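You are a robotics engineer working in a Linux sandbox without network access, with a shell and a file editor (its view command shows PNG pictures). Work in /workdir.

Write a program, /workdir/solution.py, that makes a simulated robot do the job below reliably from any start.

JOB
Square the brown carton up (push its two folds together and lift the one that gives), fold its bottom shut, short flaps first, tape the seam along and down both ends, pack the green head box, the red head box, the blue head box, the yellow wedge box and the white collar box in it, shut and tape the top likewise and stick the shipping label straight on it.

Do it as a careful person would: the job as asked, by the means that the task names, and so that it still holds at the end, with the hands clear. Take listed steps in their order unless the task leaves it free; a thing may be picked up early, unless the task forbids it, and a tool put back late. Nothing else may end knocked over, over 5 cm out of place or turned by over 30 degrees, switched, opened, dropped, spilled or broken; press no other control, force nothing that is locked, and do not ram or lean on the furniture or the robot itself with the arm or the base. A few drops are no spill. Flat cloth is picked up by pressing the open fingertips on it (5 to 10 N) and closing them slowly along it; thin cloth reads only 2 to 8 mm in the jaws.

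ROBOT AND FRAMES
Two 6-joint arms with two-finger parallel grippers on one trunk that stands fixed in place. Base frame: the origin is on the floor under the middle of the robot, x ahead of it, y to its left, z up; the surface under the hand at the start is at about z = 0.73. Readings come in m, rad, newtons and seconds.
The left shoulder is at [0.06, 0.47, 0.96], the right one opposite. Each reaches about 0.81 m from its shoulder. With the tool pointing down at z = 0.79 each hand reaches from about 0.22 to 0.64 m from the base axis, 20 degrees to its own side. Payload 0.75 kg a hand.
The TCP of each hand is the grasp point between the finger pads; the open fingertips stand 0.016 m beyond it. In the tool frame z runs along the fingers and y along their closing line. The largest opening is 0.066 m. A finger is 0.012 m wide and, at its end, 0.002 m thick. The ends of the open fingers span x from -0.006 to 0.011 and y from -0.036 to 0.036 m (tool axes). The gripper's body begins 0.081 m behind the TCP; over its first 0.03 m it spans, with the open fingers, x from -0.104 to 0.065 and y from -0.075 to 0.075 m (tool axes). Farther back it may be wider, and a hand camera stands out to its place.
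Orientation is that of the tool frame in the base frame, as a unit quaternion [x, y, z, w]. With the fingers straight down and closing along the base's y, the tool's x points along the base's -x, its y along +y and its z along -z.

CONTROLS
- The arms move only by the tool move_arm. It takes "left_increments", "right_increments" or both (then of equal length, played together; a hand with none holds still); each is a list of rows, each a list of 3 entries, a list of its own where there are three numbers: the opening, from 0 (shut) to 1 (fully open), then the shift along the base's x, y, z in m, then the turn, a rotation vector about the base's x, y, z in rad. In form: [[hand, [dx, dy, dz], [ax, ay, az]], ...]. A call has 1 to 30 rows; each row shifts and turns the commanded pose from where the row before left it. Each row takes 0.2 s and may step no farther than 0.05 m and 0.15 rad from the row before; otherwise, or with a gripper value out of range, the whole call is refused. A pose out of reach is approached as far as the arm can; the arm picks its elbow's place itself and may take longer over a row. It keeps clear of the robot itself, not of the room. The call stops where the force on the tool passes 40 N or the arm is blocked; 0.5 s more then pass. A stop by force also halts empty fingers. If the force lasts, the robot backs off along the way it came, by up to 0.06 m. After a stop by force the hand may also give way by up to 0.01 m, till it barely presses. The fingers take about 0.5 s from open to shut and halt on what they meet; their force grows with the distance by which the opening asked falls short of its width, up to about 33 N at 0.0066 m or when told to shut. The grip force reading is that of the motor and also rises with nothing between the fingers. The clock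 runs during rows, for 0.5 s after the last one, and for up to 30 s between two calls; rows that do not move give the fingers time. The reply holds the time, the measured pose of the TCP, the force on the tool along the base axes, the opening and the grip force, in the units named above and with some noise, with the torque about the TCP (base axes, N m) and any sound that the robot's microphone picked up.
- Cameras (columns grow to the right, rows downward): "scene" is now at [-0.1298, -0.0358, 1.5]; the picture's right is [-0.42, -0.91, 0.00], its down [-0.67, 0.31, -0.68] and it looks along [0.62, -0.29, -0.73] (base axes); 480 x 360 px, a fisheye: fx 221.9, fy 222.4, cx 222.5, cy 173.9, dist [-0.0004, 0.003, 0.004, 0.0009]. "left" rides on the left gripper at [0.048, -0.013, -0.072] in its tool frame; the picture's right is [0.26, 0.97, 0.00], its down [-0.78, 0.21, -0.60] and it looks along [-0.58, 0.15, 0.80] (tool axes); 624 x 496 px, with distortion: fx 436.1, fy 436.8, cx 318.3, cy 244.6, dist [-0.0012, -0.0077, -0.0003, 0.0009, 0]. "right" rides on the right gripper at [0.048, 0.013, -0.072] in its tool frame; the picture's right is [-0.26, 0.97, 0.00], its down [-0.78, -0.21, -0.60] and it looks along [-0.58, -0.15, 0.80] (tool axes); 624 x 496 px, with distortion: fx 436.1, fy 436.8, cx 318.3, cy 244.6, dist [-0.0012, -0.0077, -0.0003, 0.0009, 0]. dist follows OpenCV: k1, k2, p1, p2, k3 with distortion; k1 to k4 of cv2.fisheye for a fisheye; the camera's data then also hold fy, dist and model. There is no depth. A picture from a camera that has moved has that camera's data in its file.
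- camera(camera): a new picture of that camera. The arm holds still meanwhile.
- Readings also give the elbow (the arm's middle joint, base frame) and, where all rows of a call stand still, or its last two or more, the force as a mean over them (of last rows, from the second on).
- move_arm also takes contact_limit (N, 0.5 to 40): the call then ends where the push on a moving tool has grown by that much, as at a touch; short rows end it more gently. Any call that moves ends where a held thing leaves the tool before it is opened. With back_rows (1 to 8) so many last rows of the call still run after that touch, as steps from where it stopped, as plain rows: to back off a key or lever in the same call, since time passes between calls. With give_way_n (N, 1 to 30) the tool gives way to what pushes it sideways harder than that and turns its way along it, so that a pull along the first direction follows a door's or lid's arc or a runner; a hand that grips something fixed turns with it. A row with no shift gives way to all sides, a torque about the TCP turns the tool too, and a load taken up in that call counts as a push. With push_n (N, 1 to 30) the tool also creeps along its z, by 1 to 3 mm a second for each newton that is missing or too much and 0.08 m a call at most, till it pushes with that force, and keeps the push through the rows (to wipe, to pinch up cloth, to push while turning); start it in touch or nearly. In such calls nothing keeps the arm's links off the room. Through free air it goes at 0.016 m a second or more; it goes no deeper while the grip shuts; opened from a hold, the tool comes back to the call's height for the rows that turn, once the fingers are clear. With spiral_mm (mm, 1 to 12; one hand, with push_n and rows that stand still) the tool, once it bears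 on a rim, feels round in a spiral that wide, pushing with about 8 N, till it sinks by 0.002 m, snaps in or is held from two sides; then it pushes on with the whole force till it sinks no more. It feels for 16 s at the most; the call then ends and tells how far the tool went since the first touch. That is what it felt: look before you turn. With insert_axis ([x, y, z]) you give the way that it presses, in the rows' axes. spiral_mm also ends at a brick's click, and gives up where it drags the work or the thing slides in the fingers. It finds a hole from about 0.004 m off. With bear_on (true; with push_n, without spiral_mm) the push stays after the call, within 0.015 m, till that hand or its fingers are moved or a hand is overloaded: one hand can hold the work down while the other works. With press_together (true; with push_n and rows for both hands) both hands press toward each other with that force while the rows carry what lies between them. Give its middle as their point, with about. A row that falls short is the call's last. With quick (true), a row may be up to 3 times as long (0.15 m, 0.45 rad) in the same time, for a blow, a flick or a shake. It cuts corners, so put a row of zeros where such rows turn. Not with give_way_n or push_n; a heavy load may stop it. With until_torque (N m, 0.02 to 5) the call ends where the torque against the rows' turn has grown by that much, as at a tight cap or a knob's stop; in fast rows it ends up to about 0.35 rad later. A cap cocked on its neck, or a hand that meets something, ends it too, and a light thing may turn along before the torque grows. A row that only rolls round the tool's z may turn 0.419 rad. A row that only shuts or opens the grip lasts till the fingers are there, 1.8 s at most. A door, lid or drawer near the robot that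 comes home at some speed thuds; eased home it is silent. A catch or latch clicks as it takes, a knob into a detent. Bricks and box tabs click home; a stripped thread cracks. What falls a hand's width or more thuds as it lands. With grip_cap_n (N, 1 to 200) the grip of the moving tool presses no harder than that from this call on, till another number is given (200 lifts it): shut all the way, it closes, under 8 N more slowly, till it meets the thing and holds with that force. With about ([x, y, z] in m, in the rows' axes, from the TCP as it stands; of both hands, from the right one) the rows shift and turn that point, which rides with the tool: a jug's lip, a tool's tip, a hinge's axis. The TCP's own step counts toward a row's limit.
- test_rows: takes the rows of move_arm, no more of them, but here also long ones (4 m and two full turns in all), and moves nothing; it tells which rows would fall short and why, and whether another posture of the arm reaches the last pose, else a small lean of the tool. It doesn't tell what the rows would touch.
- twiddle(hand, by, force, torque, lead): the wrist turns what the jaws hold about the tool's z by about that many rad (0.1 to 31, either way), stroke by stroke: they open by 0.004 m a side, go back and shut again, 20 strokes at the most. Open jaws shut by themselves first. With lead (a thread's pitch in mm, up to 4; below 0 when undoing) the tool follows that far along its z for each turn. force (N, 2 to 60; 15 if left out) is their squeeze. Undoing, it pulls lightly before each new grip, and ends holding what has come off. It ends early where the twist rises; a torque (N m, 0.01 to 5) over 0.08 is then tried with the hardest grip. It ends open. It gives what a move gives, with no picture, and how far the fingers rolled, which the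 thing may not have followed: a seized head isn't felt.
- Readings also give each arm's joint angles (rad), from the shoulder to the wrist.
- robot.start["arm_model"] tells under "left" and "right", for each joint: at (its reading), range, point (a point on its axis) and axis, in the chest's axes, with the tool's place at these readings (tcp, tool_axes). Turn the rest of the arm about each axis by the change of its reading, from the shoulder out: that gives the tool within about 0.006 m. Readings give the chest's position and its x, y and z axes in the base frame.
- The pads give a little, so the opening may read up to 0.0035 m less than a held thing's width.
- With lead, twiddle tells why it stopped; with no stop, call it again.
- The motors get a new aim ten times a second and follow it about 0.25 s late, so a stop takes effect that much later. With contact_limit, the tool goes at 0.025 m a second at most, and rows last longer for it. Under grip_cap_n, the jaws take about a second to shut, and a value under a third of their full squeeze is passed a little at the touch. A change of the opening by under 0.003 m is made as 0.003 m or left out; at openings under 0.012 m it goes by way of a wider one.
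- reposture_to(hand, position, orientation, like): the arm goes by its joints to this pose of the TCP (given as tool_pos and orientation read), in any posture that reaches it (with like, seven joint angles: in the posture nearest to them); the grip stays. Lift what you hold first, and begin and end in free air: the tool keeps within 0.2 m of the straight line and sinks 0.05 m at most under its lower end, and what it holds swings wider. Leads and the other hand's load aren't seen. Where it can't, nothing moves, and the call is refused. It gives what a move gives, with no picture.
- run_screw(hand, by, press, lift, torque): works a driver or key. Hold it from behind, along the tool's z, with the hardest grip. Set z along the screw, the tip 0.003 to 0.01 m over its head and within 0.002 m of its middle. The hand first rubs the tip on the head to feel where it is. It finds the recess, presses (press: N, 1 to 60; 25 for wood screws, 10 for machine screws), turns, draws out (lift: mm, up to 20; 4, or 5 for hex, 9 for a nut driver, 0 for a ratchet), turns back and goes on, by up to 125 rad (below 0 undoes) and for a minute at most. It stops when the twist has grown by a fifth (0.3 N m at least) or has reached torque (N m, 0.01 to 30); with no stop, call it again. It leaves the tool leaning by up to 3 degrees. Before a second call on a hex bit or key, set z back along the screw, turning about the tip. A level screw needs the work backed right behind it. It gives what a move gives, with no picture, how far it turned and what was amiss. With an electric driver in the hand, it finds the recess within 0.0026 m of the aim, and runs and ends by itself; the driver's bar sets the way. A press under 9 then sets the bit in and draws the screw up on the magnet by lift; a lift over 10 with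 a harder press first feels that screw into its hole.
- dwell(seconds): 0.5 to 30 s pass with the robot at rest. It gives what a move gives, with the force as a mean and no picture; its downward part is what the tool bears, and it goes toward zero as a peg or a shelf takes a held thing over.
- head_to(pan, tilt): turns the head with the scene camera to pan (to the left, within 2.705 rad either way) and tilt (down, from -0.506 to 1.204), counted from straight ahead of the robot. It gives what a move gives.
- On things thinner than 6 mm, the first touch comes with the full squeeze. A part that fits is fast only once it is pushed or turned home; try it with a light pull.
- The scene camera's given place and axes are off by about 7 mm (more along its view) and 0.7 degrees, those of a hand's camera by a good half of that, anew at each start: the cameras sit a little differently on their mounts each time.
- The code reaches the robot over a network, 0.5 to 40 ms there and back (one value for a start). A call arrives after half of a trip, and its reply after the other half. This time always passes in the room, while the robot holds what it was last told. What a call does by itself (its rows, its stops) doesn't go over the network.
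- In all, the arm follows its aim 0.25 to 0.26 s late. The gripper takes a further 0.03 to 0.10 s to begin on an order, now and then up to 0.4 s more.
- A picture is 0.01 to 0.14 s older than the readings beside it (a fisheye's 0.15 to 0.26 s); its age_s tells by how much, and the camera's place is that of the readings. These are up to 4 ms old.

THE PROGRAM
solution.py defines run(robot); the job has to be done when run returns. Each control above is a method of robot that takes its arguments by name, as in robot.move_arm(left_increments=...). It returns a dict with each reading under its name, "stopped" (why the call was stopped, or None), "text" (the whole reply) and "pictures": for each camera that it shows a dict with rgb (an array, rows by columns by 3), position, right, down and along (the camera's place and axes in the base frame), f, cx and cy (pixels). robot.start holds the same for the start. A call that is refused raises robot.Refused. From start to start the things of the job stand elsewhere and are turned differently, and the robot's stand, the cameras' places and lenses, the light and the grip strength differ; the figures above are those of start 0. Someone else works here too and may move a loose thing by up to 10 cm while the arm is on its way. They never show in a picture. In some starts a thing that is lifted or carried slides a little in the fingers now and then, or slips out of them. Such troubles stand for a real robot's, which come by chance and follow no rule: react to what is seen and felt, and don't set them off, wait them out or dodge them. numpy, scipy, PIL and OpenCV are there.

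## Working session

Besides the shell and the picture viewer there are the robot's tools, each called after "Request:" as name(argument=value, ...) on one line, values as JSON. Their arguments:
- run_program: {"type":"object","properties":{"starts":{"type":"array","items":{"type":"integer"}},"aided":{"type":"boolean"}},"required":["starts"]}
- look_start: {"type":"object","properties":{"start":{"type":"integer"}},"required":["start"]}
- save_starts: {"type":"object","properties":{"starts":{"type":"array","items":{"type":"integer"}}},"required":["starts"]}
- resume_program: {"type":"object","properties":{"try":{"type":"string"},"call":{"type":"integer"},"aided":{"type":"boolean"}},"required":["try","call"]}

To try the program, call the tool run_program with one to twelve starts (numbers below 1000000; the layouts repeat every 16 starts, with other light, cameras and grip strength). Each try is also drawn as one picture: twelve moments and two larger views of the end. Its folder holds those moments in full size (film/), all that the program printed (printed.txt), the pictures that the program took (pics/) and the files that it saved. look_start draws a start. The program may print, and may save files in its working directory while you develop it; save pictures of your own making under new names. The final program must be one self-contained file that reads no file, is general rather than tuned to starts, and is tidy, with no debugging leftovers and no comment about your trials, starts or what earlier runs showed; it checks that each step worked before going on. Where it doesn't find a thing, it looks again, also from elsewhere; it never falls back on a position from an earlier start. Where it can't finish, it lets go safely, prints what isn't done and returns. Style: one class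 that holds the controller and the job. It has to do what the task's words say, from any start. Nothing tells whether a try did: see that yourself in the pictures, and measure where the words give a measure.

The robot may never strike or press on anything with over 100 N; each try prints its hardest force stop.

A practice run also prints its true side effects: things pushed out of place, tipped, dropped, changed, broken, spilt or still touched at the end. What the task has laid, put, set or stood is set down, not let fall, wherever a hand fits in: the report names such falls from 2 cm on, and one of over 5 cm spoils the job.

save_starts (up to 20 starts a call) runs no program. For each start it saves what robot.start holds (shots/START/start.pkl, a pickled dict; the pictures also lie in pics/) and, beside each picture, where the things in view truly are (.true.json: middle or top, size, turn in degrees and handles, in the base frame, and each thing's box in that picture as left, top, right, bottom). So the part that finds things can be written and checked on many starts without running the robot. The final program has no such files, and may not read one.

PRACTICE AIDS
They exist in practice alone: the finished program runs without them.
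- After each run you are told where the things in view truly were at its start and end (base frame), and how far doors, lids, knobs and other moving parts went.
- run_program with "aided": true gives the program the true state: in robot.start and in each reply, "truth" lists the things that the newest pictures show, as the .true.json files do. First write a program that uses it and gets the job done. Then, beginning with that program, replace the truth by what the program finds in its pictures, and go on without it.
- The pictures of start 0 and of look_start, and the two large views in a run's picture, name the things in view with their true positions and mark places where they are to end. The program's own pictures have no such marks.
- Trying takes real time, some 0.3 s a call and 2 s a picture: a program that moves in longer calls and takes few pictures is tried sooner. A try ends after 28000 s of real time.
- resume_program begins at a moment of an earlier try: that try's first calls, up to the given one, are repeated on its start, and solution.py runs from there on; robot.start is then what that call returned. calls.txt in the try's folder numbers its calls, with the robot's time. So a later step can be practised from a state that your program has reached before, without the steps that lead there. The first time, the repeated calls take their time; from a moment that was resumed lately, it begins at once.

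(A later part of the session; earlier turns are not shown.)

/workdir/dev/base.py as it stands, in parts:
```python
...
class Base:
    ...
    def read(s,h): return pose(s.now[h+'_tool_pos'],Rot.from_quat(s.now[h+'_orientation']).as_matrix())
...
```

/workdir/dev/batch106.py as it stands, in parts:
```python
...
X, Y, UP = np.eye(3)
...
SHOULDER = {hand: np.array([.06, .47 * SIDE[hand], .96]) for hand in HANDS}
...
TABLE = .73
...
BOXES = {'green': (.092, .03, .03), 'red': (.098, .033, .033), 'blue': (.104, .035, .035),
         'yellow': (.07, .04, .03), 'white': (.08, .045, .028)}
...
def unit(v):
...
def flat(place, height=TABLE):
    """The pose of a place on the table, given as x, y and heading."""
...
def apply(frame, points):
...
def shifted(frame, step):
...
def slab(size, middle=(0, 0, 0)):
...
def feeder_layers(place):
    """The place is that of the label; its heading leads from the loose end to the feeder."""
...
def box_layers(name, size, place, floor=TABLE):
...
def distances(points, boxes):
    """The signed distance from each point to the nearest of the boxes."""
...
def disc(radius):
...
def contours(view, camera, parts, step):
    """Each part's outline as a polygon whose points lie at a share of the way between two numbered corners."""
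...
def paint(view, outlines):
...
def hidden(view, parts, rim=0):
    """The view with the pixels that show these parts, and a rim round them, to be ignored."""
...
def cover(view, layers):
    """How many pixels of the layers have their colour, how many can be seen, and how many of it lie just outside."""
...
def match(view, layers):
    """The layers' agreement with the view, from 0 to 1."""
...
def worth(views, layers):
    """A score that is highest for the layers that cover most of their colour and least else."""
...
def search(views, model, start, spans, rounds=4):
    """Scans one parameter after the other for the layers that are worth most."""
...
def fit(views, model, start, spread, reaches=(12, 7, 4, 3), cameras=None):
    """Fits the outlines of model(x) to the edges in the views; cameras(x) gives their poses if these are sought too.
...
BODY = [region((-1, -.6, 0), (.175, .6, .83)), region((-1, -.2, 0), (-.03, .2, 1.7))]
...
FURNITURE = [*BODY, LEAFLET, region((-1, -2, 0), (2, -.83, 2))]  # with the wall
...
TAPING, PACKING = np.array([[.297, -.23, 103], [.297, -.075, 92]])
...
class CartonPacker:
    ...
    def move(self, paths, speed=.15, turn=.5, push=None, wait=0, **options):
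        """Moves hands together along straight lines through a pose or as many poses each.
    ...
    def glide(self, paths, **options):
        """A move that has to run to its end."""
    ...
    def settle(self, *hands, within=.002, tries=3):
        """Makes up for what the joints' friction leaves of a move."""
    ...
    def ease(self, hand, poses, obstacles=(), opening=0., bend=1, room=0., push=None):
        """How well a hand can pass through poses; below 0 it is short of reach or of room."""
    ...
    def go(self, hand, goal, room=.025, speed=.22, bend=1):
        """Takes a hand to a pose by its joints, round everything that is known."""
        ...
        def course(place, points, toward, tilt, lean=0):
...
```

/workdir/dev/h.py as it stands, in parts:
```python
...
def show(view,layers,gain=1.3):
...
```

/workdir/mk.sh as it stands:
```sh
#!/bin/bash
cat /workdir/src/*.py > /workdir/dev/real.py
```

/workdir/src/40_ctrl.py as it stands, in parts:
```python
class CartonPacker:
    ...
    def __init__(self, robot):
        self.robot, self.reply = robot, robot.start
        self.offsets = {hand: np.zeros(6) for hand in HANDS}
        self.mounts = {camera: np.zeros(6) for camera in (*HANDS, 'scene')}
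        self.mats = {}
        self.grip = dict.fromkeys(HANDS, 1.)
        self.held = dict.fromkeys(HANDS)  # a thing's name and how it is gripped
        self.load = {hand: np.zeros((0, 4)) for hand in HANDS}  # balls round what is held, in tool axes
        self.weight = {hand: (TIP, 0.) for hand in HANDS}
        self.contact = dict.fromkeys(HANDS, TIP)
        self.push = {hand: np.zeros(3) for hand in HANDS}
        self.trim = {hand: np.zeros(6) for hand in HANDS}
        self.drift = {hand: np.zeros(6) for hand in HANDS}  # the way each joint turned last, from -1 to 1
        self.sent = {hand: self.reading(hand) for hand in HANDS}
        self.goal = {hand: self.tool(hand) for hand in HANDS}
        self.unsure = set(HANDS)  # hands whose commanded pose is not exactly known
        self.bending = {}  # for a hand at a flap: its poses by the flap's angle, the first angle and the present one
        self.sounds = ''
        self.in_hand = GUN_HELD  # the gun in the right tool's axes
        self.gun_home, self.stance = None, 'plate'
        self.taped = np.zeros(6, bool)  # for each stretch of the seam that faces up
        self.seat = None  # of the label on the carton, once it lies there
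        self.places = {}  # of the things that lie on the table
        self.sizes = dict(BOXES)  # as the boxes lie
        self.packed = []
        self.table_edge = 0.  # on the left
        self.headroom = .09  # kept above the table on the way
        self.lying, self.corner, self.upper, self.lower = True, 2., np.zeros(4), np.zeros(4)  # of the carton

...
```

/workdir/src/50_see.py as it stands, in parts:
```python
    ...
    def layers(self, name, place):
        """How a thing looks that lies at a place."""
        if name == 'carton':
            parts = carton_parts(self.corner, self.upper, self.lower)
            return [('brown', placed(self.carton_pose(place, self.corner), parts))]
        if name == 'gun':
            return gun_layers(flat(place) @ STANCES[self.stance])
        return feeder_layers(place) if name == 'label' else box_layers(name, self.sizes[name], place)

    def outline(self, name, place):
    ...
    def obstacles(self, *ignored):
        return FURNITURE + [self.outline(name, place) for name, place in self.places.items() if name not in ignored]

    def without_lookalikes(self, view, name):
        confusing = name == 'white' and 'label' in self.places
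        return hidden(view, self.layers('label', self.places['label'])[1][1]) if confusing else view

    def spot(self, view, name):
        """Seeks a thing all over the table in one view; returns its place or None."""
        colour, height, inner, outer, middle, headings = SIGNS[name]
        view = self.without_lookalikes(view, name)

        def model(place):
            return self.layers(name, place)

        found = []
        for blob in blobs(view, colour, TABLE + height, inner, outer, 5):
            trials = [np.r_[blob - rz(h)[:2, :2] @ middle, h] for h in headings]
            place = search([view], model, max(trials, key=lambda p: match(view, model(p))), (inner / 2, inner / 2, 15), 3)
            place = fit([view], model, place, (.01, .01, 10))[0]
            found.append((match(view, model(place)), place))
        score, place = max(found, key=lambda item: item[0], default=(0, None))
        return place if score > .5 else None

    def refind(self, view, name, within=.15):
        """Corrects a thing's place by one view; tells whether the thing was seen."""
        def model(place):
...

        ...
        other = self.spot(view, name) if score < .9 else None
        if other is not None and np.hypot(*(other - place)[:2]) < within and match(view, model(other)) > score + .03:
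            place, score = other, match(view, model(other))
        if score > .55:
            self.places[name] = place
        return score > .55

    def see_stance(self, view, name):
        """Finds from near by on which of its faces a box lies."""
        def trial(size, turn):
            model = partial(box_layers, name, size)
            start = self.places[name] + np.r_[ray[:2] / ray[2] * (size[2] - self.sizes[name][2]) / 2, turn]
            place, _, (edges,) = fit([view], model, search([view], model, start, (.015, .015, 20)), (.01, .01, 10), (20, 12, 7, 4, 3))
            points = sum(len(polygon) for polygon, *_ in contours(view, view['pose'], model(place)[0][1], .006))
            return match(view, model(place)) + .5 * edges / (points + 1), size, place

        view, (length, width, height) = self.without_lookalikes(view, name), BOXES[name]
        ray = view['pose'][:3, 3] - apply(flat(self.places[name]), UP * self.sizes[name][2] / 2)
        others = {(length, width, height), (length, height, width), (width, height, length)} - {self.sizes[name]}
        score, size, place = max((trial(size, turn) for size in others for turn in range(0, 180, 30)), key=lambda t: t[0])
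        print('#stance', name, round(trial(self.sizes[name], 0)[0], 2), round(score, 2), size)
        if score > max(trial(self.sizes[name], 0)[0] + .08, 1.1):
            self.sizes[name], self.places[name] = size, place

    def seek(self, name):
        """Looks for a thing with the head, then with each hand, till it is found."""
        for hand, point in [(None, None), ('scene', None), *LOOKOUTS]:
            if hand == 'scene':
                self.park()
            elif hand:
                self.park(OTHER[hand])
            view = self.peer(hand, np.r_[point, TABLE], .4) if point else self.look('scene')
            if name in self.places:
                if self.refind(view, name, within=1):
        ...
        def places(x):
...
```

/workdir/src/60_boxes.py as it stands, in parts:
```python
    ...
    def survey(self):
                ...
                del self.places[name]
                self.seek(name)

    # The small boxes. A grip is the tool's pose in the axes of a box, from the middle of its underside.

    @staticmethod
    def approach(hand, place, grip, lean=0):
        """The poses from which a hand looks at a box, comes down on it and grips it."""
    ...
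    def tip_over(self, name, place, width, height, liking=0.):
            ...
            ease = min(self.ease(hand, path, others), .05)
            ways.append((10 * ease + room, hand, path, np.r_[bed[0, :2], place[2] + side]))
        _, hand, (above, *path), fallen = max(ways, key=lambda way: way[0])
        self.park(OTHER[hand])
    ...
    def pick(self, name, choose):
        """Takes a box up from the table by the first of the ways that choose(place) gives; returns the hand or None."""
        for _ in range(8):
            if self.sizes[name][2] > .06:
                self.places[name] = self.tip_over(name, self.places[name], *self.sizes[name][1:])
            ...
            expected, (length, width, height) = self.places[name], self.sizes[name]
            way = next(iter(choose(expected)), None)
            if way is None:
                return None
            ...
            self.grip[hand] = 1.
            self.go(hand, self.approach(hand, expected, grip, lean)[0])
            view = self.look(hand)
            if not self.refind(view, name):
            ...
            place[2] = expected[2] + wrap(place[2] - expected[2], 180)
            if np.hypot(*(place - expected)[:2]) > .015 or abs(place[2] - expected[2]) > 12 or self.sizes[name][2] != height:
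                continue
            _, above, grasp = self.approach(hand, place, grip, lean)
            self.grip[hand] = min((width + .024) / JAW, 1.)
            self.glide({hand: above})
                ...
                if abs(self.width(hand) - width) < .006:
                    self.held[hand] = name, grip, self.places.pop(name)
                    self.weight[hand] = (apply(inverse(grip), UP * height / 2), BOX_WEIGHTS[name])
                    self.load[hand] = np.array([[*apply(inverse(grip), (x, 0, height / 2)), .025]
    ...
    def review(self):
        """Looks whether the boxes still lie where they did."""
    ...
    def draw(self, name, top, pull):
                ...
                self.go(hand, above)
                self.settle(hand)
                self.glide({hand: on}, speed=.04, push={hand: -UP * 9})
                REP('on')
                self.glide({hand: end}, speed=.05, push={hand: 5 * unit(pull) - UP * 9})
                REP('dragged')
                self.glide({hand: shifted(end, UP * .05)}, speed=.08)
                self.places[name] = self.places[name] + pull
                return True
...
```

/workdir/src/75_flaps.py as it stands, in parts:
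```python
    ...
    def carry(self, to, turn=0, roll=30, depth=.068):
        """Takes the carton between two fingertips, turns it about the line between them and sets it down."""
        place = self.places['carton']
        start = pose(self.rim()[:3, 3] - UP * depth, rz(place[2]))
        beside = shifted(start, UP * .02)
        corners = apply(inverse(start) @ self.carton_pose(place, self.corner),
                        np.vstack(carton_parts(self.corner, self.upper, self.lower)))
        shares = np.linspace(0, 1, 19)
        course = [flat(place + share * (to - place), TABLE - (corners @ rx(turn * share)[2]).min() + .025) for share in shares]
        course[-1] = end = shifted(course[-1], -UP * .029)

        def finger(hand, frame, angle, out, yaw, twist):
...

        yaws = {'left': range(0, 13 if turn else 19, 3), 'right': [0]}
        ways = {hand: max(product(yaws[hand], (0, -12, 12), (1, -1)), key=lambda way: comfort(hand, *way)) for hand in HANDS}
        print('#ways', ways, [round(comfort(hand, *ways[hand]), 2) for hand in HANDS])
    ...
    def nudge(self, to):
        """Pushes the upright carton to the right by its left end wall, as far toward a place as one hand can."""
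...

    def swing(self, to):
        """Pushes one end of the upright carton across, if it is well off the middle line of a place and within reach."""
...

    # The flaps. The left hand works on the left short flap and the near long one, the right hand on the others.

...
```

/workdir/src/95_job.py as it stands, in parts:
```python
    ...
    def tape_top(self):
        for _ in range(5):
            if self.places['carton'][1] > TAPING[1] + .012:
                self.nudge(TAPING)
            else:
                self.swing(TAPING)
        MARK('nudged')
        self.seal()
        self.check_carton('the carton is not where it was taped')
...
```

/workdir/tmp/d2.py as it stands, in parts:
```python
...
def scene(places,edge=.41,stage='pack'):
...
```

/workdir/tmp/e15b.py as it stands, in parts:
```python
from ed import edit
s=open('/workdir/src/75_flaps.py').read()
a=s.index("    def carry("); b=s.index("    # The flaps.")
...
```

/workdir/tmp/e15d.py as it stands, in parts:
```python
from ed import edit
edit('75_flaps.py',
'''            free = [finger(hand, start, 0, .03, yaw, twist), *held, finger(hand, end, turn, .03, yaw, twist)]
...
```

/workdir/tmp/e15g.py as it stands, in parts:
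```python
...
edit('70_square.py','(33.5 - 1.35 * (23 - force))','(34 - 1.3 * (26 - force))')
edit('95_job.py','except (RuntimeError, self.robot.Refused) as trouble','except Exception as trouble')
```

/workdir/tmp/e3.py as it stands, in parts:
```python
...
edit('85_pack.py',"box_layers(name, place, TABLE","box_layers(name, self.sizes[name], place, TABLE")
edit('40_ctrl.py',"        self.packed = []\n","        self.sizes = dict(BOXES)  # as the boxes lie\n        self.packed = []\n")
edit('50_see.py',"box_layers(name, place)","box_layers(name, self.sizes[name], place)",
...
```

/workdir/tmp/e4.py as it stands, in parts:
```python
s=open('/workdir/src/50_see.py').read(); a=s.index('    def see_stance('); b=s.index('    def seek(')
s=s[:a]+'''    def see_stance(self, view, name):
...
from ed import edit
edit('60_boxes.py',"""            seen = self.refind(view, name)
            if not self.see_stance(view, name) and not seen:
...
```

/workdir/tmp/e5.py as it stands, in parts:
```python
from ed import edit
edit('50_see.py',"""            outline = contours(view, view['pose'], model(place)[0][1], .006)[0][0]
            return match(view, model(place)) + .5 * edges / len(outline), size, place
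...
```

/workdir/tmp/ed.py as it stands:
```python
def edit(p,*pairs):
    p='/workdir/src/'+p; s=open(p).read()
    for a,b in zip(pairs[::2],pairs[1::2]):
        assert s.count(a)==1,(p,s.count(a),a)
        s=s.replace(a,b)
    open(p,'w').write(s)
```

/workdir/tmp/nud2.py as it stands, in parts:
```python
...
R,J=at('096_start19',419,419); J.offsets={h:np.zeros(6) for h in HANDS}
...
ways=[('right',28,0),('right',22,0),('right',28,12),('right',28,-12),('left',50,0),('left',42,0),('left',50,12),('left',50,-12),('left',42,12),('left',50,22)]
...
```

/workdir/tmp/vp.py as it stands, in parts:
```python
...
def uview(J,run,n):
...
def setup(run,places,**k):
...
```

```bash
cd /workdir/tmp; cat > e1.py <<'E'
from ed import edit
import re
edit('40_ctrl.py',"""        self.packed = []
        self.table_edge = 0.  # on the left
""","""        self.under = {}  # for a box that has fallen on another one, that one
        self.packed = []
        self.table_edge = 1.  # on the left
""")
edit('50_see.py',"""        return feeder_layers(place) if name == 'label' else box_layers(name, self.sizes[name], place)
""","""        if name == 'label':
            return feeder_layers(place)
        return box_layers(name, self.sizes[name], place, TABLE + self.height_of(self.under.get(name)))

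    def height_of(self, name):
        return self.sizes[name][2] if name else 0.
""",
"""        return FURNITURE + [self.outline(name, place) for name, place in self.places.items() if name not in ignored]
""","""        ignored += tuple(map(self.under.get, ignored))
        return FURNITURE + [self.outline(name, place) for name, place in self.places.items() if name not in ignored]
""",
"""        confusing = name == 'white' and 'label' in self.places
        return hidden(view, self.layers('label', self.places['label'])[1][1]) if confusing else view
""","""        \"\"\"The label and the grey floor beyond the table are not to be taken for the white box.\"\"\"
        if name != 'white':
            return view
        tiles = [slab((.1, .1, .001), (x, self.table_edge + y, TABLE)) for x, y in np.mgrid[.1:.8:.1, .04:.4:.1].reshape(2, -1).T]
        floor = cv2.dilate(paint(view, contours(view, view['pose'], tiles, .05)), disc(1))
        view = {**view, 'colours': {**view['colours'], name: np.where(floor, view['colours']['paper'], view['colours'][name])}}
        return hidden(view, self.layers('label', self.places['label'])[1][1]) if 'label' in self.places else view

    def past_others(self, view, name):
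        \"\"\"The view without what it shows of the boxes that lie in front of a thing.\"\"\"
        def away(thing):
            return np.hypot(*(self.places[thing] - view['pose'][:3, 3])[:2])

        for other in BOXES:
            if other in self.places and away(other) < away(name) - .01:
                near = hidden(view, self.layers(other, self.places[other])[0][1], 25)['blind']
                view = {**view, 'blind': np.maximum(view['blind'], near * cv2.dilate(np.uint8(view['colours'][other] > 127), disc(2)))}
        return view
""",
"""        view = self.without_lookalikes(view, name)
        place = search([view], model, self.places[name], (.012, .012, 9), 3)
""","""        view = self.past_others(self.without_lookalikes(view, name), name)
        place = search([view], model, self.places[name], (.012, .012, 9), 3)
""")
s=open('/workdir/src/50_see.py').read()
a=s.index('    def see_stance'); b=s.index('    def seek')
s=s[:a]+'''    def see_stance(self, view, name):
        """Finds from near by on which of its faces a box lies, and whether on another box."""
        def guess(size, under):
            return self.places[name] + ray / ray[2] * (self.height_of(under) + size[2] / 2 - middle) * [1, 1, 0]

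        def trial(size, under, turn):
            model = partial(box_layers, name, size, floor=TABLE + self.height_of(under))
            place = search([view], model, guess(size, under) + UP * turn, (.015, .015, 20))
            place, _, (edges,) = fit([view], model, place, (.01, .01, 10), (20, 12, 7, 4, 3))
            points = sum(len(polygon) for polygon, *_ in contours(view, view['pose'], model(place)[0][1], .006))
            return match(view, model(place)) + .5 * edges / (points + 1), size, under, place

        view, (length, width, height) = self.past_others(self.without_lookalikes(view, name), name), BOXES[name]
        now = self.sizes[name], self.under.get(name)
        middle = self.height_of(now[1]) + now[0][2] / 2
        ray = view['pose'][:3, 3] - apply(flat(self.places[name]), UP * middle)
        stances = [(size, None) for size in {(length, width, height), (length, height, width), (width, height, length)}]
        stances += [(size, other) for size, _ in stances for other in BOXES if other != name and other in self.places
                    and size[0] == length and np.hypot(*(guess(size, other) - self.places[other])[:2]) < .05]
        score, *best = max((trial(*stance, turn) for stance in stances if stance != now for turn in range(0, 180, 30)),
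                           key=lambda item: item[0])
        print('#stance', name, round(trial(*now, 0)[0], 2), round(score, 2), best)
        if score > max(trial(*now, 0)[0] + .08, 1.1):
            self.sizes[name], self.under[name], self.places[name] = best

'''+s[b:]
open('/workdir/src/50_see.py','w').write(s)
E
python3 e1.py; cd ..; ./mk.sh; cd tmp; python3 v1.py; cat > v3.py <<'E'
from vp import *
import time
run='106_start128'; J=setup(run,{'label':(.587,-.112,20),'carton':(.297,-.075,92)},edge=.42); J.under={}
ims=[]
for sn,hn in ((419,421),(419,429),(419,431),(446,449),(446,451),(446,453),(446,455),(446,467),(486,493),(486,499)):
    J.sizes=dict(BOXES); J.under={}; v=uview(J,run,sn)
    for k in ('white','yellow'):
        J.places.pop(k,None); p=J.spot(v,k)
        if p is None and k=='white': p=old
        J.places[k]=p
        if k=='white': old=p
    v=uview(J,run,hn); t=time.time(); ok=J.refind(v,'yellow'); print(hn,ok,J.places['white'],J.places['yellow'],end=' '); J.see_stance(v,'yellow'); print('   ',round(time.time()-t,1))
    ims.append(cv2.resize(show(J.past_others(v,'yellow'),J.layers('yellow',J.places['yellow'])+J.layers('white',J.places['white']))[::-1,::-1],None,fx=.5,fy=.5))
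cv2.imwrite('/workdir/tmp/a.png',np.vstack([np.hstack(ims[:5]),np.hstack(ims[5:])]))
E
python3 v3.py
```

```text
left
True [ 0.155  0.225 78.043] 0.8416724
#stance white 1.01 1.02 [(0.08, 0.028, 0.045), None, array([  0.159,   0.212, 273.754])]
(0.08, 0.045, 0.028) [ 0.155  0.225 78.043] 0 0
421 True [ 0.634 -0.002 25.449] [ 0.59   0.195 96.329] #stance yellow 1.11 1.13 [(0.07, 0.03, 0.04), None, array([  0.585,   0.194, 276.223])]
    1.4
429 True [ 0.634 -0.002 25.449] [ 0.605  0.202 83.443] #stance yellow 1.11 1.13 [(0.07, 0.03, 0.04), None, array([ 0.608,  0.189, 99.893])]
    1.3
431 True [ 0.634 -0.002 25.449] [ 0.609  0.19  98.016] #stance yellow 1.13 1.14 [(0.07, 0.03, 0.04), None, array([ 0.604,  0.19 , 99.222])]
    1.3
449 True [ 0.64  0.   21.5 ] [  0.633   0.015 150.591] #stance yellow 0.9 0.99 [(0.07, 0.03, 0.04), None, array([  0.619,   0.059, 200.818])]
    1.2
451 True [ 0.64  0.   21.5 ] [ 0.605  0.111 81.549] #stance yellow 1.02 1.05 [(0.04, 0.03, 0.07), None, array([  0.595,   0.152, 237.075])]
    1.7
453 True [ 0.64  0.   21.5 ] [ 0.597  0.096 73.387] #stance yellow 0.98 1.01 [(0.07, 0.03, 0.04), None, array([  0.603,   0.104, 128.255])]
    0.9
455 True [ 0.64  0.   21.5 ] [ 0.597  0.102 73.367] #stance yellow 1.0 1.07 [(0.04, 0.03, 0.07), None, array([  0.597,   0.141, 152.366])]
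    1.1
467 True [ 0.64  0.   21.5 ] [ 0.625  0.092 25.056] #stance yellow 1.03 1.04 [(0.07, 0.03, 0.04), None, array([ 0.61 ,  0.123, 65.365])]
    1.1
493 True [ 0.568  0.224 24.87 ] [  0.646   0.184 184.603] #stance yellow 0.92 0.98 [(0.07, 0.04, 0.03), 'white', array([  0.616,   0.197, 171.586])]
    1.6
499 True [ 0.568  0.224 24.87 ] [ 0.659  0.202 35.229] #stance yellow 1.0 1.19 [(0.04, 0.03, 0.07), None, array([ 0.624,  0.181, 29.029])]
    0.9
```

View /workdir/tmp/a.png

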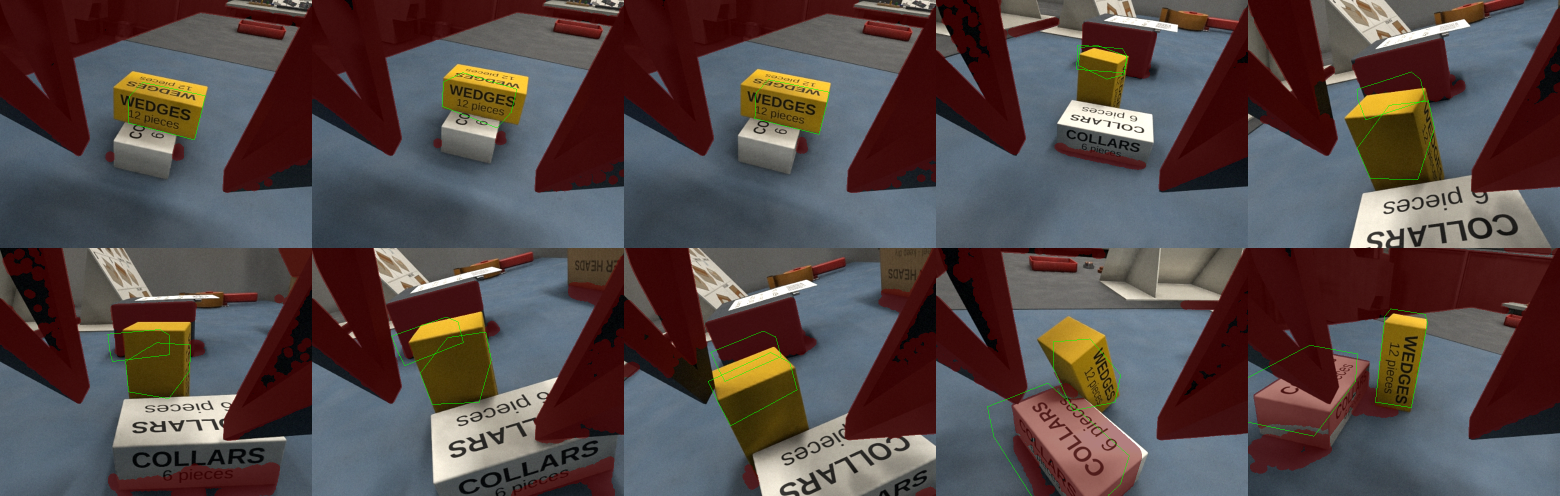

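```bash
cd /workdir/tmp; cat > e2.py <<'E'
from ed import edit
edit('50_see.py',"""            found.append((match(view, model(place)), place))
""","""            if place[1] < self.table_edge and distances(flat(place)[None, :3, 3] + UP * .01, BODY)[0] > .005:
                found.append((match(view, model(place)), place))
""",
"""        if other is not None and np.hypot(*(other - place)[:2]) < within and match(view, model(other)) > score + .03:
            place, score = other, match(view, model(other))
""","""        if (other is not None and np.hypot(*(other - place)[:2]) < within and match(view, model(other)) > score + .03
                and (score < .55 or worth([view], model(other)) > worth([view], model(place)) / 2)):
            place, score = other, match(view, model(other))
""")
E
python3 e2.py; grep -n "def distances" -A10 ../src/10_geom.py; cd ..; ./mk.sh; cd tmp; python3 v1.py; cp a.png b.png; sed -i "s/^ims=\[\]/ims=[]; J.places['label']=J.spot(uview(J,run,38),'label'); print(J.places['label'])/" v3.py; ls ../runs/106_start128/pics/ | grep scene.png | head -4; python3 v3.py; python3 -c "
import cv2,numpy as np
a=cv2.imread('/workdir/tmp/a.png'); b=cv2.imread('/workdir/tmp/b.png'); b=cv2.resize(b,None,fx=.5,fy=.5); c=np.zeros((b.shape[0],a.shape[1],3),np.uint8); c[:,:b.shape[1]]=b; cv2.imwrite('/workdir/tmp/a.png',np.vstack([a,c]))"
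```

```text
left
True [ 0.272  0.267 93.078] 0.77614075
#stance white 1.12 0.81 [(0.08, 0.028, 0.045), None, array([ 0.278,  0.247, 85.853])]
(0.08, 0.045, 0.028) [ 0.272  0.267 93.078] 2 62
000_scene.png
008_scene.png
039_scene.png
064_scene.pngTraceback (most recent call last):
  File "/workdir/tmp/v3.py", line 4, in <module>
    ims=[]; J.places['label']=J.spot(uview(J,run,38),'label'); print(J.places['label'])
                                     ~~~~~^^^^^^^^^^
  File "/workdir/tmp/vp.py", line 5, in uview
    p=glob.glob(f'/workdir/runs/{run}/pics/{n:03d}_*.png')[0]; cam=p.split('_')[-1][:-4]; pic=json.load(open(p[:-3]+'json')); z=2 if cam=='scene' else 1
      ~~~~~~~~~~~~~~~~~~~~~~~~~~~~~~~~~~~~~~~~~~~~~~~~~~~~^^^
IndexError: list index out of range
```

View /workdir/tmp/a.png

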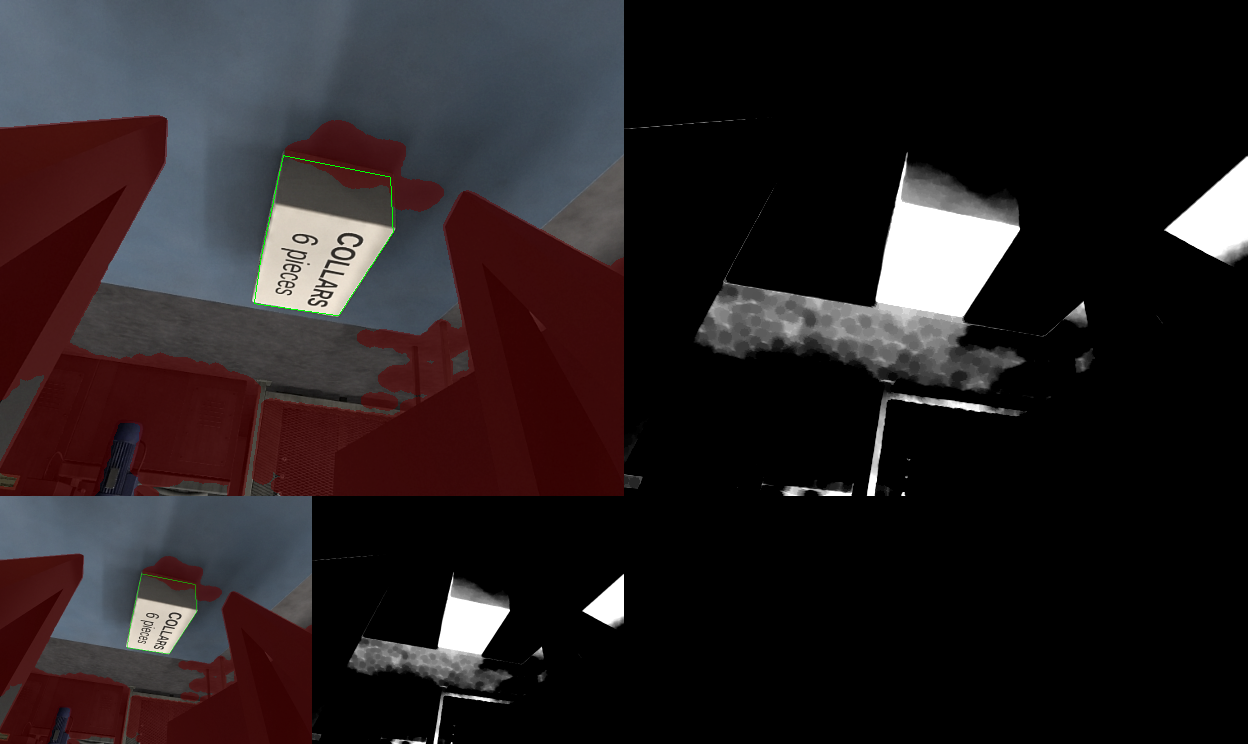

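```bash
cd /workdir/tmp; sed -i "s/uview(J,run,38)/uview(J,run,39)/" v3.py; python3 v3.py
```

```text
[ 0.587 -0.03   0.444]
421 True [ 0.697 -0.198 90.447] [ 0.59   0.195 96.329] #stance yellow 1.11 1.13 [(0.07, 0.03, 0.04), None, array([  0.585,   0.194, 276.223])]
    1.5
429 True [ 0.697 -0.198 90.447] [ 0.605  0.202 83.443] #stance yellow 1.11 1.13 [(0.07, 0.03, 0.04), None, array([ 0.608,  0.189, 99.893])]
    1.3
431 True [ 0.697 -0.198 90.447] [ 0.609  0.19  98.016] #stance yellow 1.13 1.14 [(0.07, 0.03, 0.04), None, array([ 0.604,  0.19 , 99.222])]
    1.3
449 True [ 0.697 -0.198 92.345] [  0.633   0.015 150.591] #stance yellow 0.9 0.99 [(0.07, 0.03, 0.04), None, array([  0.619,   0.059, 200.818])]
    0.7
451 True [ 0.697 -0.198 92.345] [ 0.605  0.111 81.549] #stance yellow 1.02 1.05 [(0.04, 0.03, 0.07), None, array([  0.595,   0.152, 237.075])]
    1.1
453 True [ 0.697 -0.198 92.345] [ 0.597  0.096 73.387] #stance yellow 0.98 1.01 [(0.07, 0.03, 0.04), None, array([  0.603,   0.104, 128.255])]
    0.9
455 True [ 0.697 -0.198 92.345] [ 0.597  0.102 73.367] #stance yellow 1.0 1.07 [(0.04, 0.03, 0.07), None, array([  0.597,   0.141, 152.366])]
    1.1
467 True [ 0.697 -0.198 92.345] [ 0.625  0.092 25.056] #stance yellow 1.03 1.04 [(0.07, 0.03, 0.04), None, array([ 0.61 ,  0.123, 65.365])]
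    1.1
493 True [ 0.568  0.224 24.87 ] [  0.646   0.184 184.603] #stance yellow 0.92 0.98 [(0.07, 0.04, 0.03), 'white', array([  0.616,   0.197, 171.586])]
    1.6
499 True [ 0.568  0.224 24.87 ] [ 0.659  0.202 35.229] #stance yellow 1.0 1.19 [(0.04, 0.03, 0.07), None, array([ 0.624,  0.181, 29.029])]
    0.9
```

View /workdir/tmp/a.png

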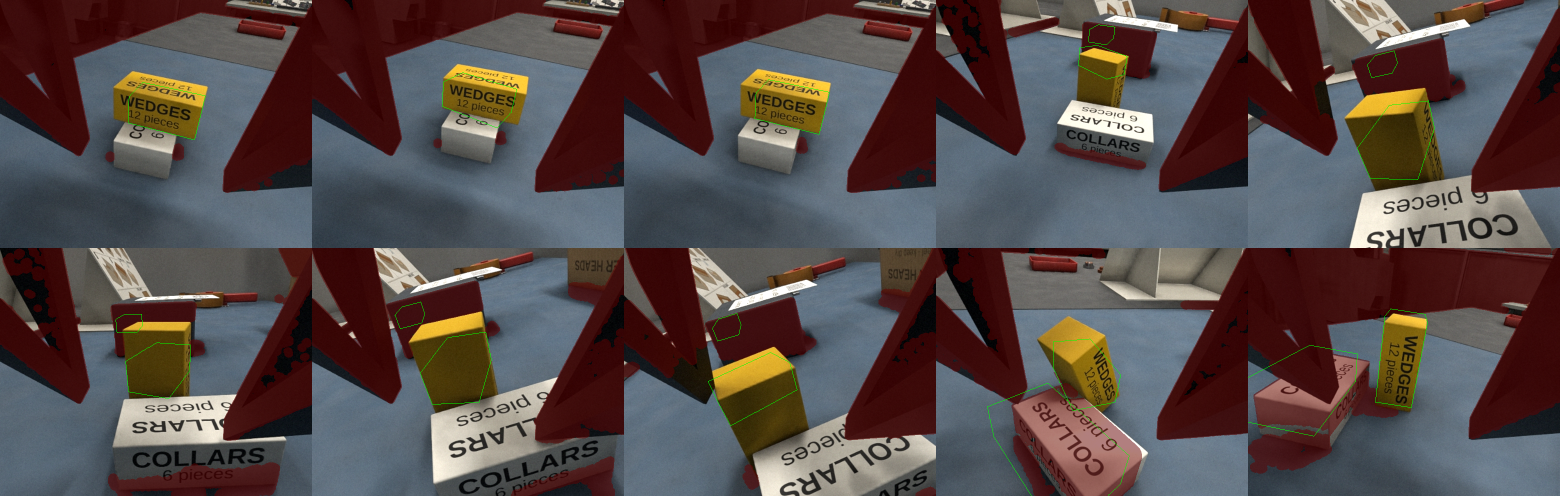

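```bash
cd /workdir/tmp; python3 - <<'E'
from ed import edit
edit('50_see.py',"""distances(flat(place)[None, :3, 3] + UP * .01, BODY)[0] > .005:""","""distances(apply(flat(place), [UP * .01]), FURNITURE)[0] > .005:""")
E
cd ..; ./mk.sh; cd tmp; cat > v3.py <<'E'
from vp import *
import time
run='106_start128'; J=setup(run,{'label':(.587,-.112,20),'carton':(.297,-.075,92)},edge=.42); J.under={}
ims=[]; J.places['label']=J.spot(uview(J,run,39),'label'); J.places['white']=old=J.spot(uview(J,run,39),'white'); print(old)
for p in sorted(glob.glob(f'/workdir/runs/{run}/pics/3[0-9][0-9]_scene.png'))[-1:]: print(p); J.places['white']=J.spot(uview(J,run,int(p.split('/')[-1][:3])),'white'); print(J.places['white'])
for sn,hn in ((419,421),(419,429),(419,431),(446,449),(446,451),(446,453),(446,455),(446,467),(486,493),(486,499)):
    J.sizes=dict(BOXES); J.under={}; v=uview(J,run,sn)
    J.places['yellow']=J.spot(v,'yellow'); print(J.refind(v,'white'),end=' ')
    v=uview(J,run,hn); t=time.time(); ok=J.refind(v,'yellow'); print(hn,ok,J.places['white'],J.places['yellow'],end=' '); J.see_stance(v,'yellow'); print('   ',round(time.time()-t,1))
    ims.append(cv2.resize(show(J.past_others(v,'yellow'),J.layers('yellow',J.places['yellow'])+J.layers('white',J.places['white']))[::-1,::-1],None,fx=.5,fy=.5))
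cv2.imwrite('/workdir/tmp/a.png',np.vstack([np.hstack(ims[:5]),np.hstack(ims[5:])]))
E
python3 v3.py
```

```text
[ 0.548  0.21  10.404]
/workdir/runs/106_start128/pics/341_scene.png
[ 0.548  0.211 10.332]
False 421 True [ 0.548  0.211 10.332] [ 0.59   0.195 95.842] #stance yellow 1.05 1.14 [(0.07, 0.03, 0.04), None, array([ 0.596,  0.196, 96.174])]
    2.4
False 429 True [ 0.548  0.211 10.332] [ 0.602  0.199 81.216] #stance yellow 1.06 1.13 [(0.07, 0.04, 0.03), 'white', array([ 0.562,  0.184, 98.607])]
    2.2
False 431 True [ 0.548  0.211 10.332] [ 0.603  0.203 84.185] #stance yellow 1.06 1.14 [(0.07, 0.03, 0.04), None, array([  0.615,   0.192, 279.286])]
    2.3
True 449 True [ 0.569  0.215 10.205] [  0.605   0.127 117.6  ] #stance yellow 0.98 1.13 [(0.04, 0.03, 0.07), None, array([  0.589,   0.168, 183.522])]
    2.1
True 451 True [ 0.569  0.215 10.011] [ 0.605  0.111 81.549] #stance yellow 1.02 1.13 [(0.04, 0.03, 0.07), None, array([  0.596,   0.154, 229.36 ])]
    1.1
True 453 True [ 0.569  0.215 10.157] [  0.602   0.127 110.168] #stance yellow 1.01 1.13 [(0.04, 0.03, 0.07), None, array([  0.595,   0.155, 127.451])]
    1.8
True 455 True [ 0.569  0.215 10.279] [ 0.597  0.102 73.367] #stance yellow 1.0 1.09 [(0.04, 0.03, 0.07), None, array([  0.597,   0.141, 221.031])]
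    1.1
True 467 True [ 0.569  0.215 10.034] [ 0.603  0.144 87.819] #stance yellow 1.01 1.11 [(0.04, 0.03, 0.07), None, array([ 0.604,  0.164, 68.586])]
    2.1
True 493 True [ 0.568  0.224 24.523] [  0.646   0.184 184.824] #stance yellow 0.92 0.99 [(0.07, 0.04, 0.03), 'white', array([  0.615,   0.197, 167.287])]
    1.7
True 499 True [ 0.568  0.224 24.807] [ 0.659  0.202 35.229] #stance yellow 1.0 1.19 [(0.04, 0.03, 0.07), None, array([ 0.624,  0.181, 29.029])]
    0.9
```

View /workdir/tmp/a.png

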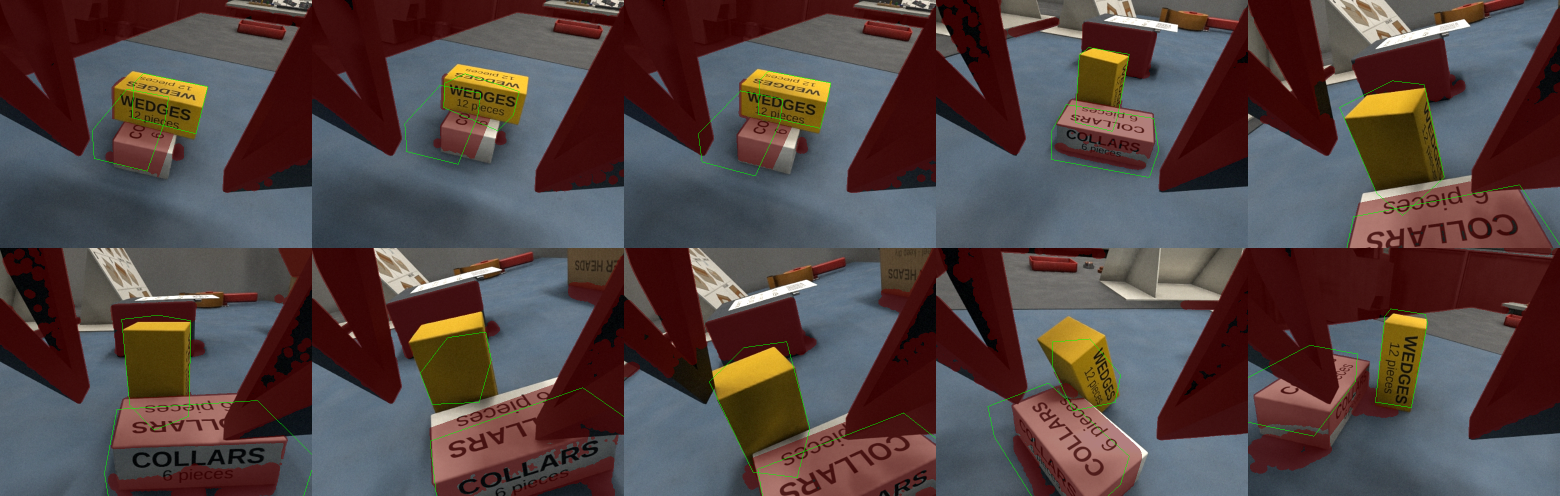

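```bash
cd /workdir/tmp; python3 - <<'E'
from ed import edit
edit('50_see.py',"""            return match(view, model(place)) + .5 * edges / (points + 1), size, under, place
""","""            inside, seen, _ = cover(view, model(place))
            return inside / (seen + max(patch - inside, 0) + 30) + .5 * edges / (points + 1), size, under, place
""","""        now = self.sizes[name], self.under.get(name)
""","""        around = hidden({**view, 'blind': 0 * view['blind']}, self.layers(name, self.places[name])[0][1], 45)['blind']
        patch = (view['colours'][name] * (1 - view['blind']) * around).sum() / 255
        now = self.sizes[name], self.under.get(name)
""")
E
cd ..; ./mk.sh; cd tmp; python3 v3.py; python3 v1.py
```

```text
[ 0.548  0.21  10.404]
/workdir/runs/106_start128/pics/341_scene.png
[ 0.548  0.211 10.332]
False 421 True [ 0.548  0.211 10.332] [ 0.59   0.195 95.842] #stance yellow 0.84 1.14 [(0.07, 0.04, 0.03), 'white', array([ 0.545,  0.19 , 96.05 ])]
    1.7
False 429 True [ 0.548  0.211 10.332] [ 0.602  0.199 81.216] #stance yellow 0.86 1.13 [(0.07, 0.04, 0.03), 'white', array([ 0.562,  0.184, 98.607])]
    1.6
False 431 True [ 0.548  0.211 10.332] [ 0.603  0.203 84.185] #stance yellow 0.85 1.13 [(0.07, 0.04, 0.03), 'white', array([ 0.563,  0.184, 98.734])]
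    1.6
True 449 True [ 0.569  0.215 10.205] [  0.605   0.127 117.6  ] #stance yellow 0.77 1.13 [(0.04, 0.03, 0.07), None, array([  0.589,   0.168, 183.522])]
    1.4
True 451 True [ 0.569  0.215 10.011] [ 0.605  0.111 81.549] #stance yellow 0.78 1.14 [(0.04, 0.03, 0.07), None, array([  0.596,   0.154, 229.36 ])]
    1.1
True 453 True [ 0.569  0.215 10.157] [  0.602   0.127 110.168] #stance yellow 0.78 1.14 [(0.07, 0.03, 0.04), 'white', array([  0.587,   0.172, 267.852])]
    1.8
True 455 True [ 0.569  0.215 10.279] [ 0.597  0.102 73.367] #stance yellow 0.75 1.09 [(0.04, 0.03, 0.07), None, array([  0.597,   0.141, 221.031])]
    1.2
True 467 True [ 0.569  0.215 10.034] [ 0.603  0.144 87.819] #stance yellow 0.84 1.12 [(0.04, 0.03, 0.07), None, array([ 0.604,  0.164, 68.586])]
    3.0
True 493 True [ 0.568  0.224 24.523] [  0.646   0.184 184.824] #stance yellow 0.74 0.95 [(0.07, 0.04, 0.03), 'white', array([  0.615,   0.197, 167.287])]
    1.6
True 499 True [ 0.568  0.224 24.807] [ 0.659  0.202 35.229] #stance yellow 0.71 1.2 [(0.04, 0.03, 0.07), None, array([ 0.624,  0.181, 29.029])]
    1.0
left
True [ 0.272  0.267 93.078] 0.77614075
#stance white 1.12 0.8 [(0.08, 0.028, 0.045), None, array([ 0.278,  0.247, 85.853])]
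(0.08, 0.045, 0.028) [ 0.272  0.267 93.078] 2 62
```

```bash
cd /workdir/tmp; nproc; cat > e3.py <<'E'
from ed import edit
edit('50_see.py',"+ .08, 1.1):","+ .08, 1.):")
edit('60_boxes.py',"""            ways.append((10 * ease + room, hand, path, np.r_[bed[0, :2], place[2] + side]))
""","""            beyond = max(np.hypot(*(bed[0] - SHOULDER[hand])[:2]) - .58, 0)
            ways.append((10 * ease + room - beyond, hand, path, np.r_[bed[0, :2], place[2] + side]))
""",
'''        """Takes a box up from the table by the first of the ways that choose(place) gives; returns the hand or None."""
        for _ in range(8):
''','''        """Takes a box up by the first of the ways that choose(place) gives; returns the hand or None."""
        for _ in range(8):
''',
"""            way = next(iter(choose(expected)), None)
""","""            under, way = self.under.get(name), next(iter(choose(expected)), None)
""",
"""            self.go(hand, self.approach(hand, expected, grip, lean)[0])
""","""            self.go(hand, shifted(self.approach(hand, expected, grip, lean)[0], UP * self.height_of(under)))
""",
"""            if np.hypot(*(place - expected)[:2]) > .015 or abs(place[2] - expected[2]) > 12 or self.sizes[name][2] != height:
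                continue
            _, above, grasp = self.approach(hand, place, grip, lean)
""","""            if (np.hypot(*(place - expected)[:2]) > .015 or abs(place[2] - expected[2]) > 12
                    or (self.sizes[name][2], self.under.get(name)) != (height, under)):
                continue
            _, above, grasp = (shifted(frame, UP * self.height_of(under)) for frame in self.approach(hand, place, grip, lean))
""",
"""                    self.held[hand] = name, grip, self.places.pop(name)
""","""                    self.held[hand], self.under = (name, grip, self.places.pop(name)), {}
""",
"""                self.settle(hand)
                self.glide({hand: on}, speed=.04, push={hand: -UP * 9})
                REP('on')
                self.glide({hand: end}, speed=.05, push={hand: 5 * unit(pull) - UP * 9})
                REP('dragged')
                self.glide({hand: shifted(end, UP * .05)}, speed=.08)
""","""                if self.ease(hand, [above]) > .04:
                    self.settle(hand)
                self.move({hand: on}, speed=.04, push={hand: -UP * 9})
                REP('on')
                self.move({hand: end}, speed=.05, push={hand: 5 * unit(pull) - UP * 9})
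                REP('dragged')
                self.move({hand: shifted(end, UP * .05)}, speed=.08)
""")
s=open('/workdir/src/75_flaps.py').read()
a=s.index('    def swing'); b=s.index('    # The flaps. The left')
open('/workdir/src/75_flaps.py','w').write(s[:a]+s[b:])
edit('75_flaps.py',
'''        """Takes the carton between two fingertips, turns it about the line between them and sets it down."""
        place = self.places['carton']
''','''        """Takes the carton between two fingertips, turns it about the line between them and sets it down.

        Once it is packed it is too heavy for that, and only slides.
        """
        place, lift = self.places['carton'], .003 if self.packed else .025
''',""".min() + .025) for share in shares]
        course[-1] = end = shifted(course[-1], -UP * .029)
""",""".min() + lift) for share in shares]
        course[-1] = end = shifted(course[-1], -UP * (lift + .004))
""",
"""        yaws = {'left': range(0, 13 if turn else 19, 3), 'right': [0]}
""","""        yaws = {'left': range(0, 13 if turn else 31, 3), 'right': [0]}
""")
edit('95_job.py',"""        for _ in range(5):
            if self.places['carton'][1] > TAPING[1] + .012:
                self.nudge(TAPING)
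            else:
                self.swing(TAPING)
""","""        for _ in range(5):
            miss = self.places['carton'] - TAPING
            if miss[1] > .015 and abs(miss[0]) < miss[1] / 4:
                self.nudge(TAPING)
            elif np.abs((miss + UP) / (.02, .02, 6)).max() > 1:
                self.carry(TAPING)
""",
"""            else:
                self.seek(name)

    def attempt""","""            else:
                self.seek(name)
        self.review()

    def attempt""")
E
python3 e3.py; cd ..; ./mk.sh; cd tmp; cat > d7.py <<'E'
from d2 import *
for p in [(.3,-.262,112),(.359,-.232,102),(.341,-.008,93),(.382,-.069,98),(.311,-.258,117),(.27,-.23,92),(.33,-.28,95),(.3,-.2,88),(.28,-.25,120),(.39,-.1,75),(.3,-.33,103),(.27,-.1,110)]:
    D,J=scene({'label':(.587,-.112,20),'carton':p},stage='top'); J.packed=list(BOXES); J.upper=np.array([53.,92,53,92]); print(p,end=' ')
    try: J.carry(TAPING)
    except Exception as e: print('   X',e)
E
python3 d7.py 2>&1 | cut -c1-200; grep -l "step 12" ../runs/10[0-3]*/printed.txt | head -20
```

```text
2
(0.3, -0.262, 112) #ways {'left': (27, 12, 1), 'right': (0, 0, 1)} [np.float64(-0.02), 0.1]
#gap 199 -38 ['carry:1600']
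#gap 31 -41 ['carry:1600']
(0.359, -0.232, 102) #ways {'left': (9, 12, 1), 'right': (0, 0, 1)} [np.float64(0.04), 0.1]
#gap 199 -38 ['carry:1600']
#gap 31 -41 ['carry:1600']
(0.341, -0.008, 93) #ways {'left': (12, 0, 1), 'right': (0, 0, 1)} [np.float64(0.08), 0.1]
#gap 199 -41 ['carry:1600']
#gap 31 -41 ['carry:1600']
(0.382, -0.069, 98) #ways {'left': (12, 0, 1), 'right': (0, 0, 1)} [np.float64(0.08), 0.1]
#gap 199 -41 ['carry:1600']
#gap 31 -41 ['carry:1600']
(0.311, -0.258, 117) #ways {'left': (30, 12, -1), 'right': (0, 0, 1)} [np.float64(-0.12), 0.1]
#gap 199 -38 ['carry:1600']
#gap 31 -41 ['carry:1600']
(0.27, -0.23, 92) #ways {'left': (9, 12, 1), 'right': (0, 0, 1)} [np.float64(0.07), 0.1]
#gap 199 -38 ['carry:1600']
#gap 31 -41 ['carry:1600']
(0.33, -0.28, 95) #ways {'left': (6, 12, -1), 'right': (0, 0, 1)} [np.float64(-0.06), 0.1]
#gap 199 -38 ['carry:1600']
#gap 31 -47 ['carry:1600']
(0.3, -0.2, 88) #ways {'left': (9, 12, 1), 'right': (0, 0, 1)} [np.float64(0.06), 0.1]
#gap 199 -38 ['carry:1600']
#gap 31 -41 ['carry:1600']
(0.28, -0.25, 120) #ways {'left': (15, 0, 1), 'right': (0, 0, 1)} [np.float64(-0.84), 0.1]
   X the left hand cannot reach [ 0.21 -0.11  0.79]
(0.39, -0.1, 75) #ways {'left': (6, 12, 1), 'right': (0, 0, 1)} [np.float64(-0.07), 0.1]
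#gap 199 -38 ['carry:1600']
#gap 31 -41 ['carry:1600']
(0.3, -0.33, 103) #ways {'left': (6, 12, 1), 'right': (0, 0, 1)} [np.float64(-0.08), 0.1]
#gap 199 -38 ['carry:1600']
#gap 31 -47 ['carry:1600']
(0.27, -0.1, 110) #ways {'left': (0, 0, 1), 'right': (0, 0, 1)} [np.float64(-0.14), 0.1]
   X the left hand cannot reach [0.22 0.05 0.79]
../runs/100_start80/printed.txt
../runs/100_start81/printed.txt
../runs/100_start82/printed.txt
../runs/100_start84/printed.txt
../runs/100_start85/printed.txt
../runs/100_start86/printed.txt
../runs/100_start92/printed.txt
../runs/100_start93/printed.txt
../runs/100_start94/printed.txt
../runs/100_start95/printed.txt
```

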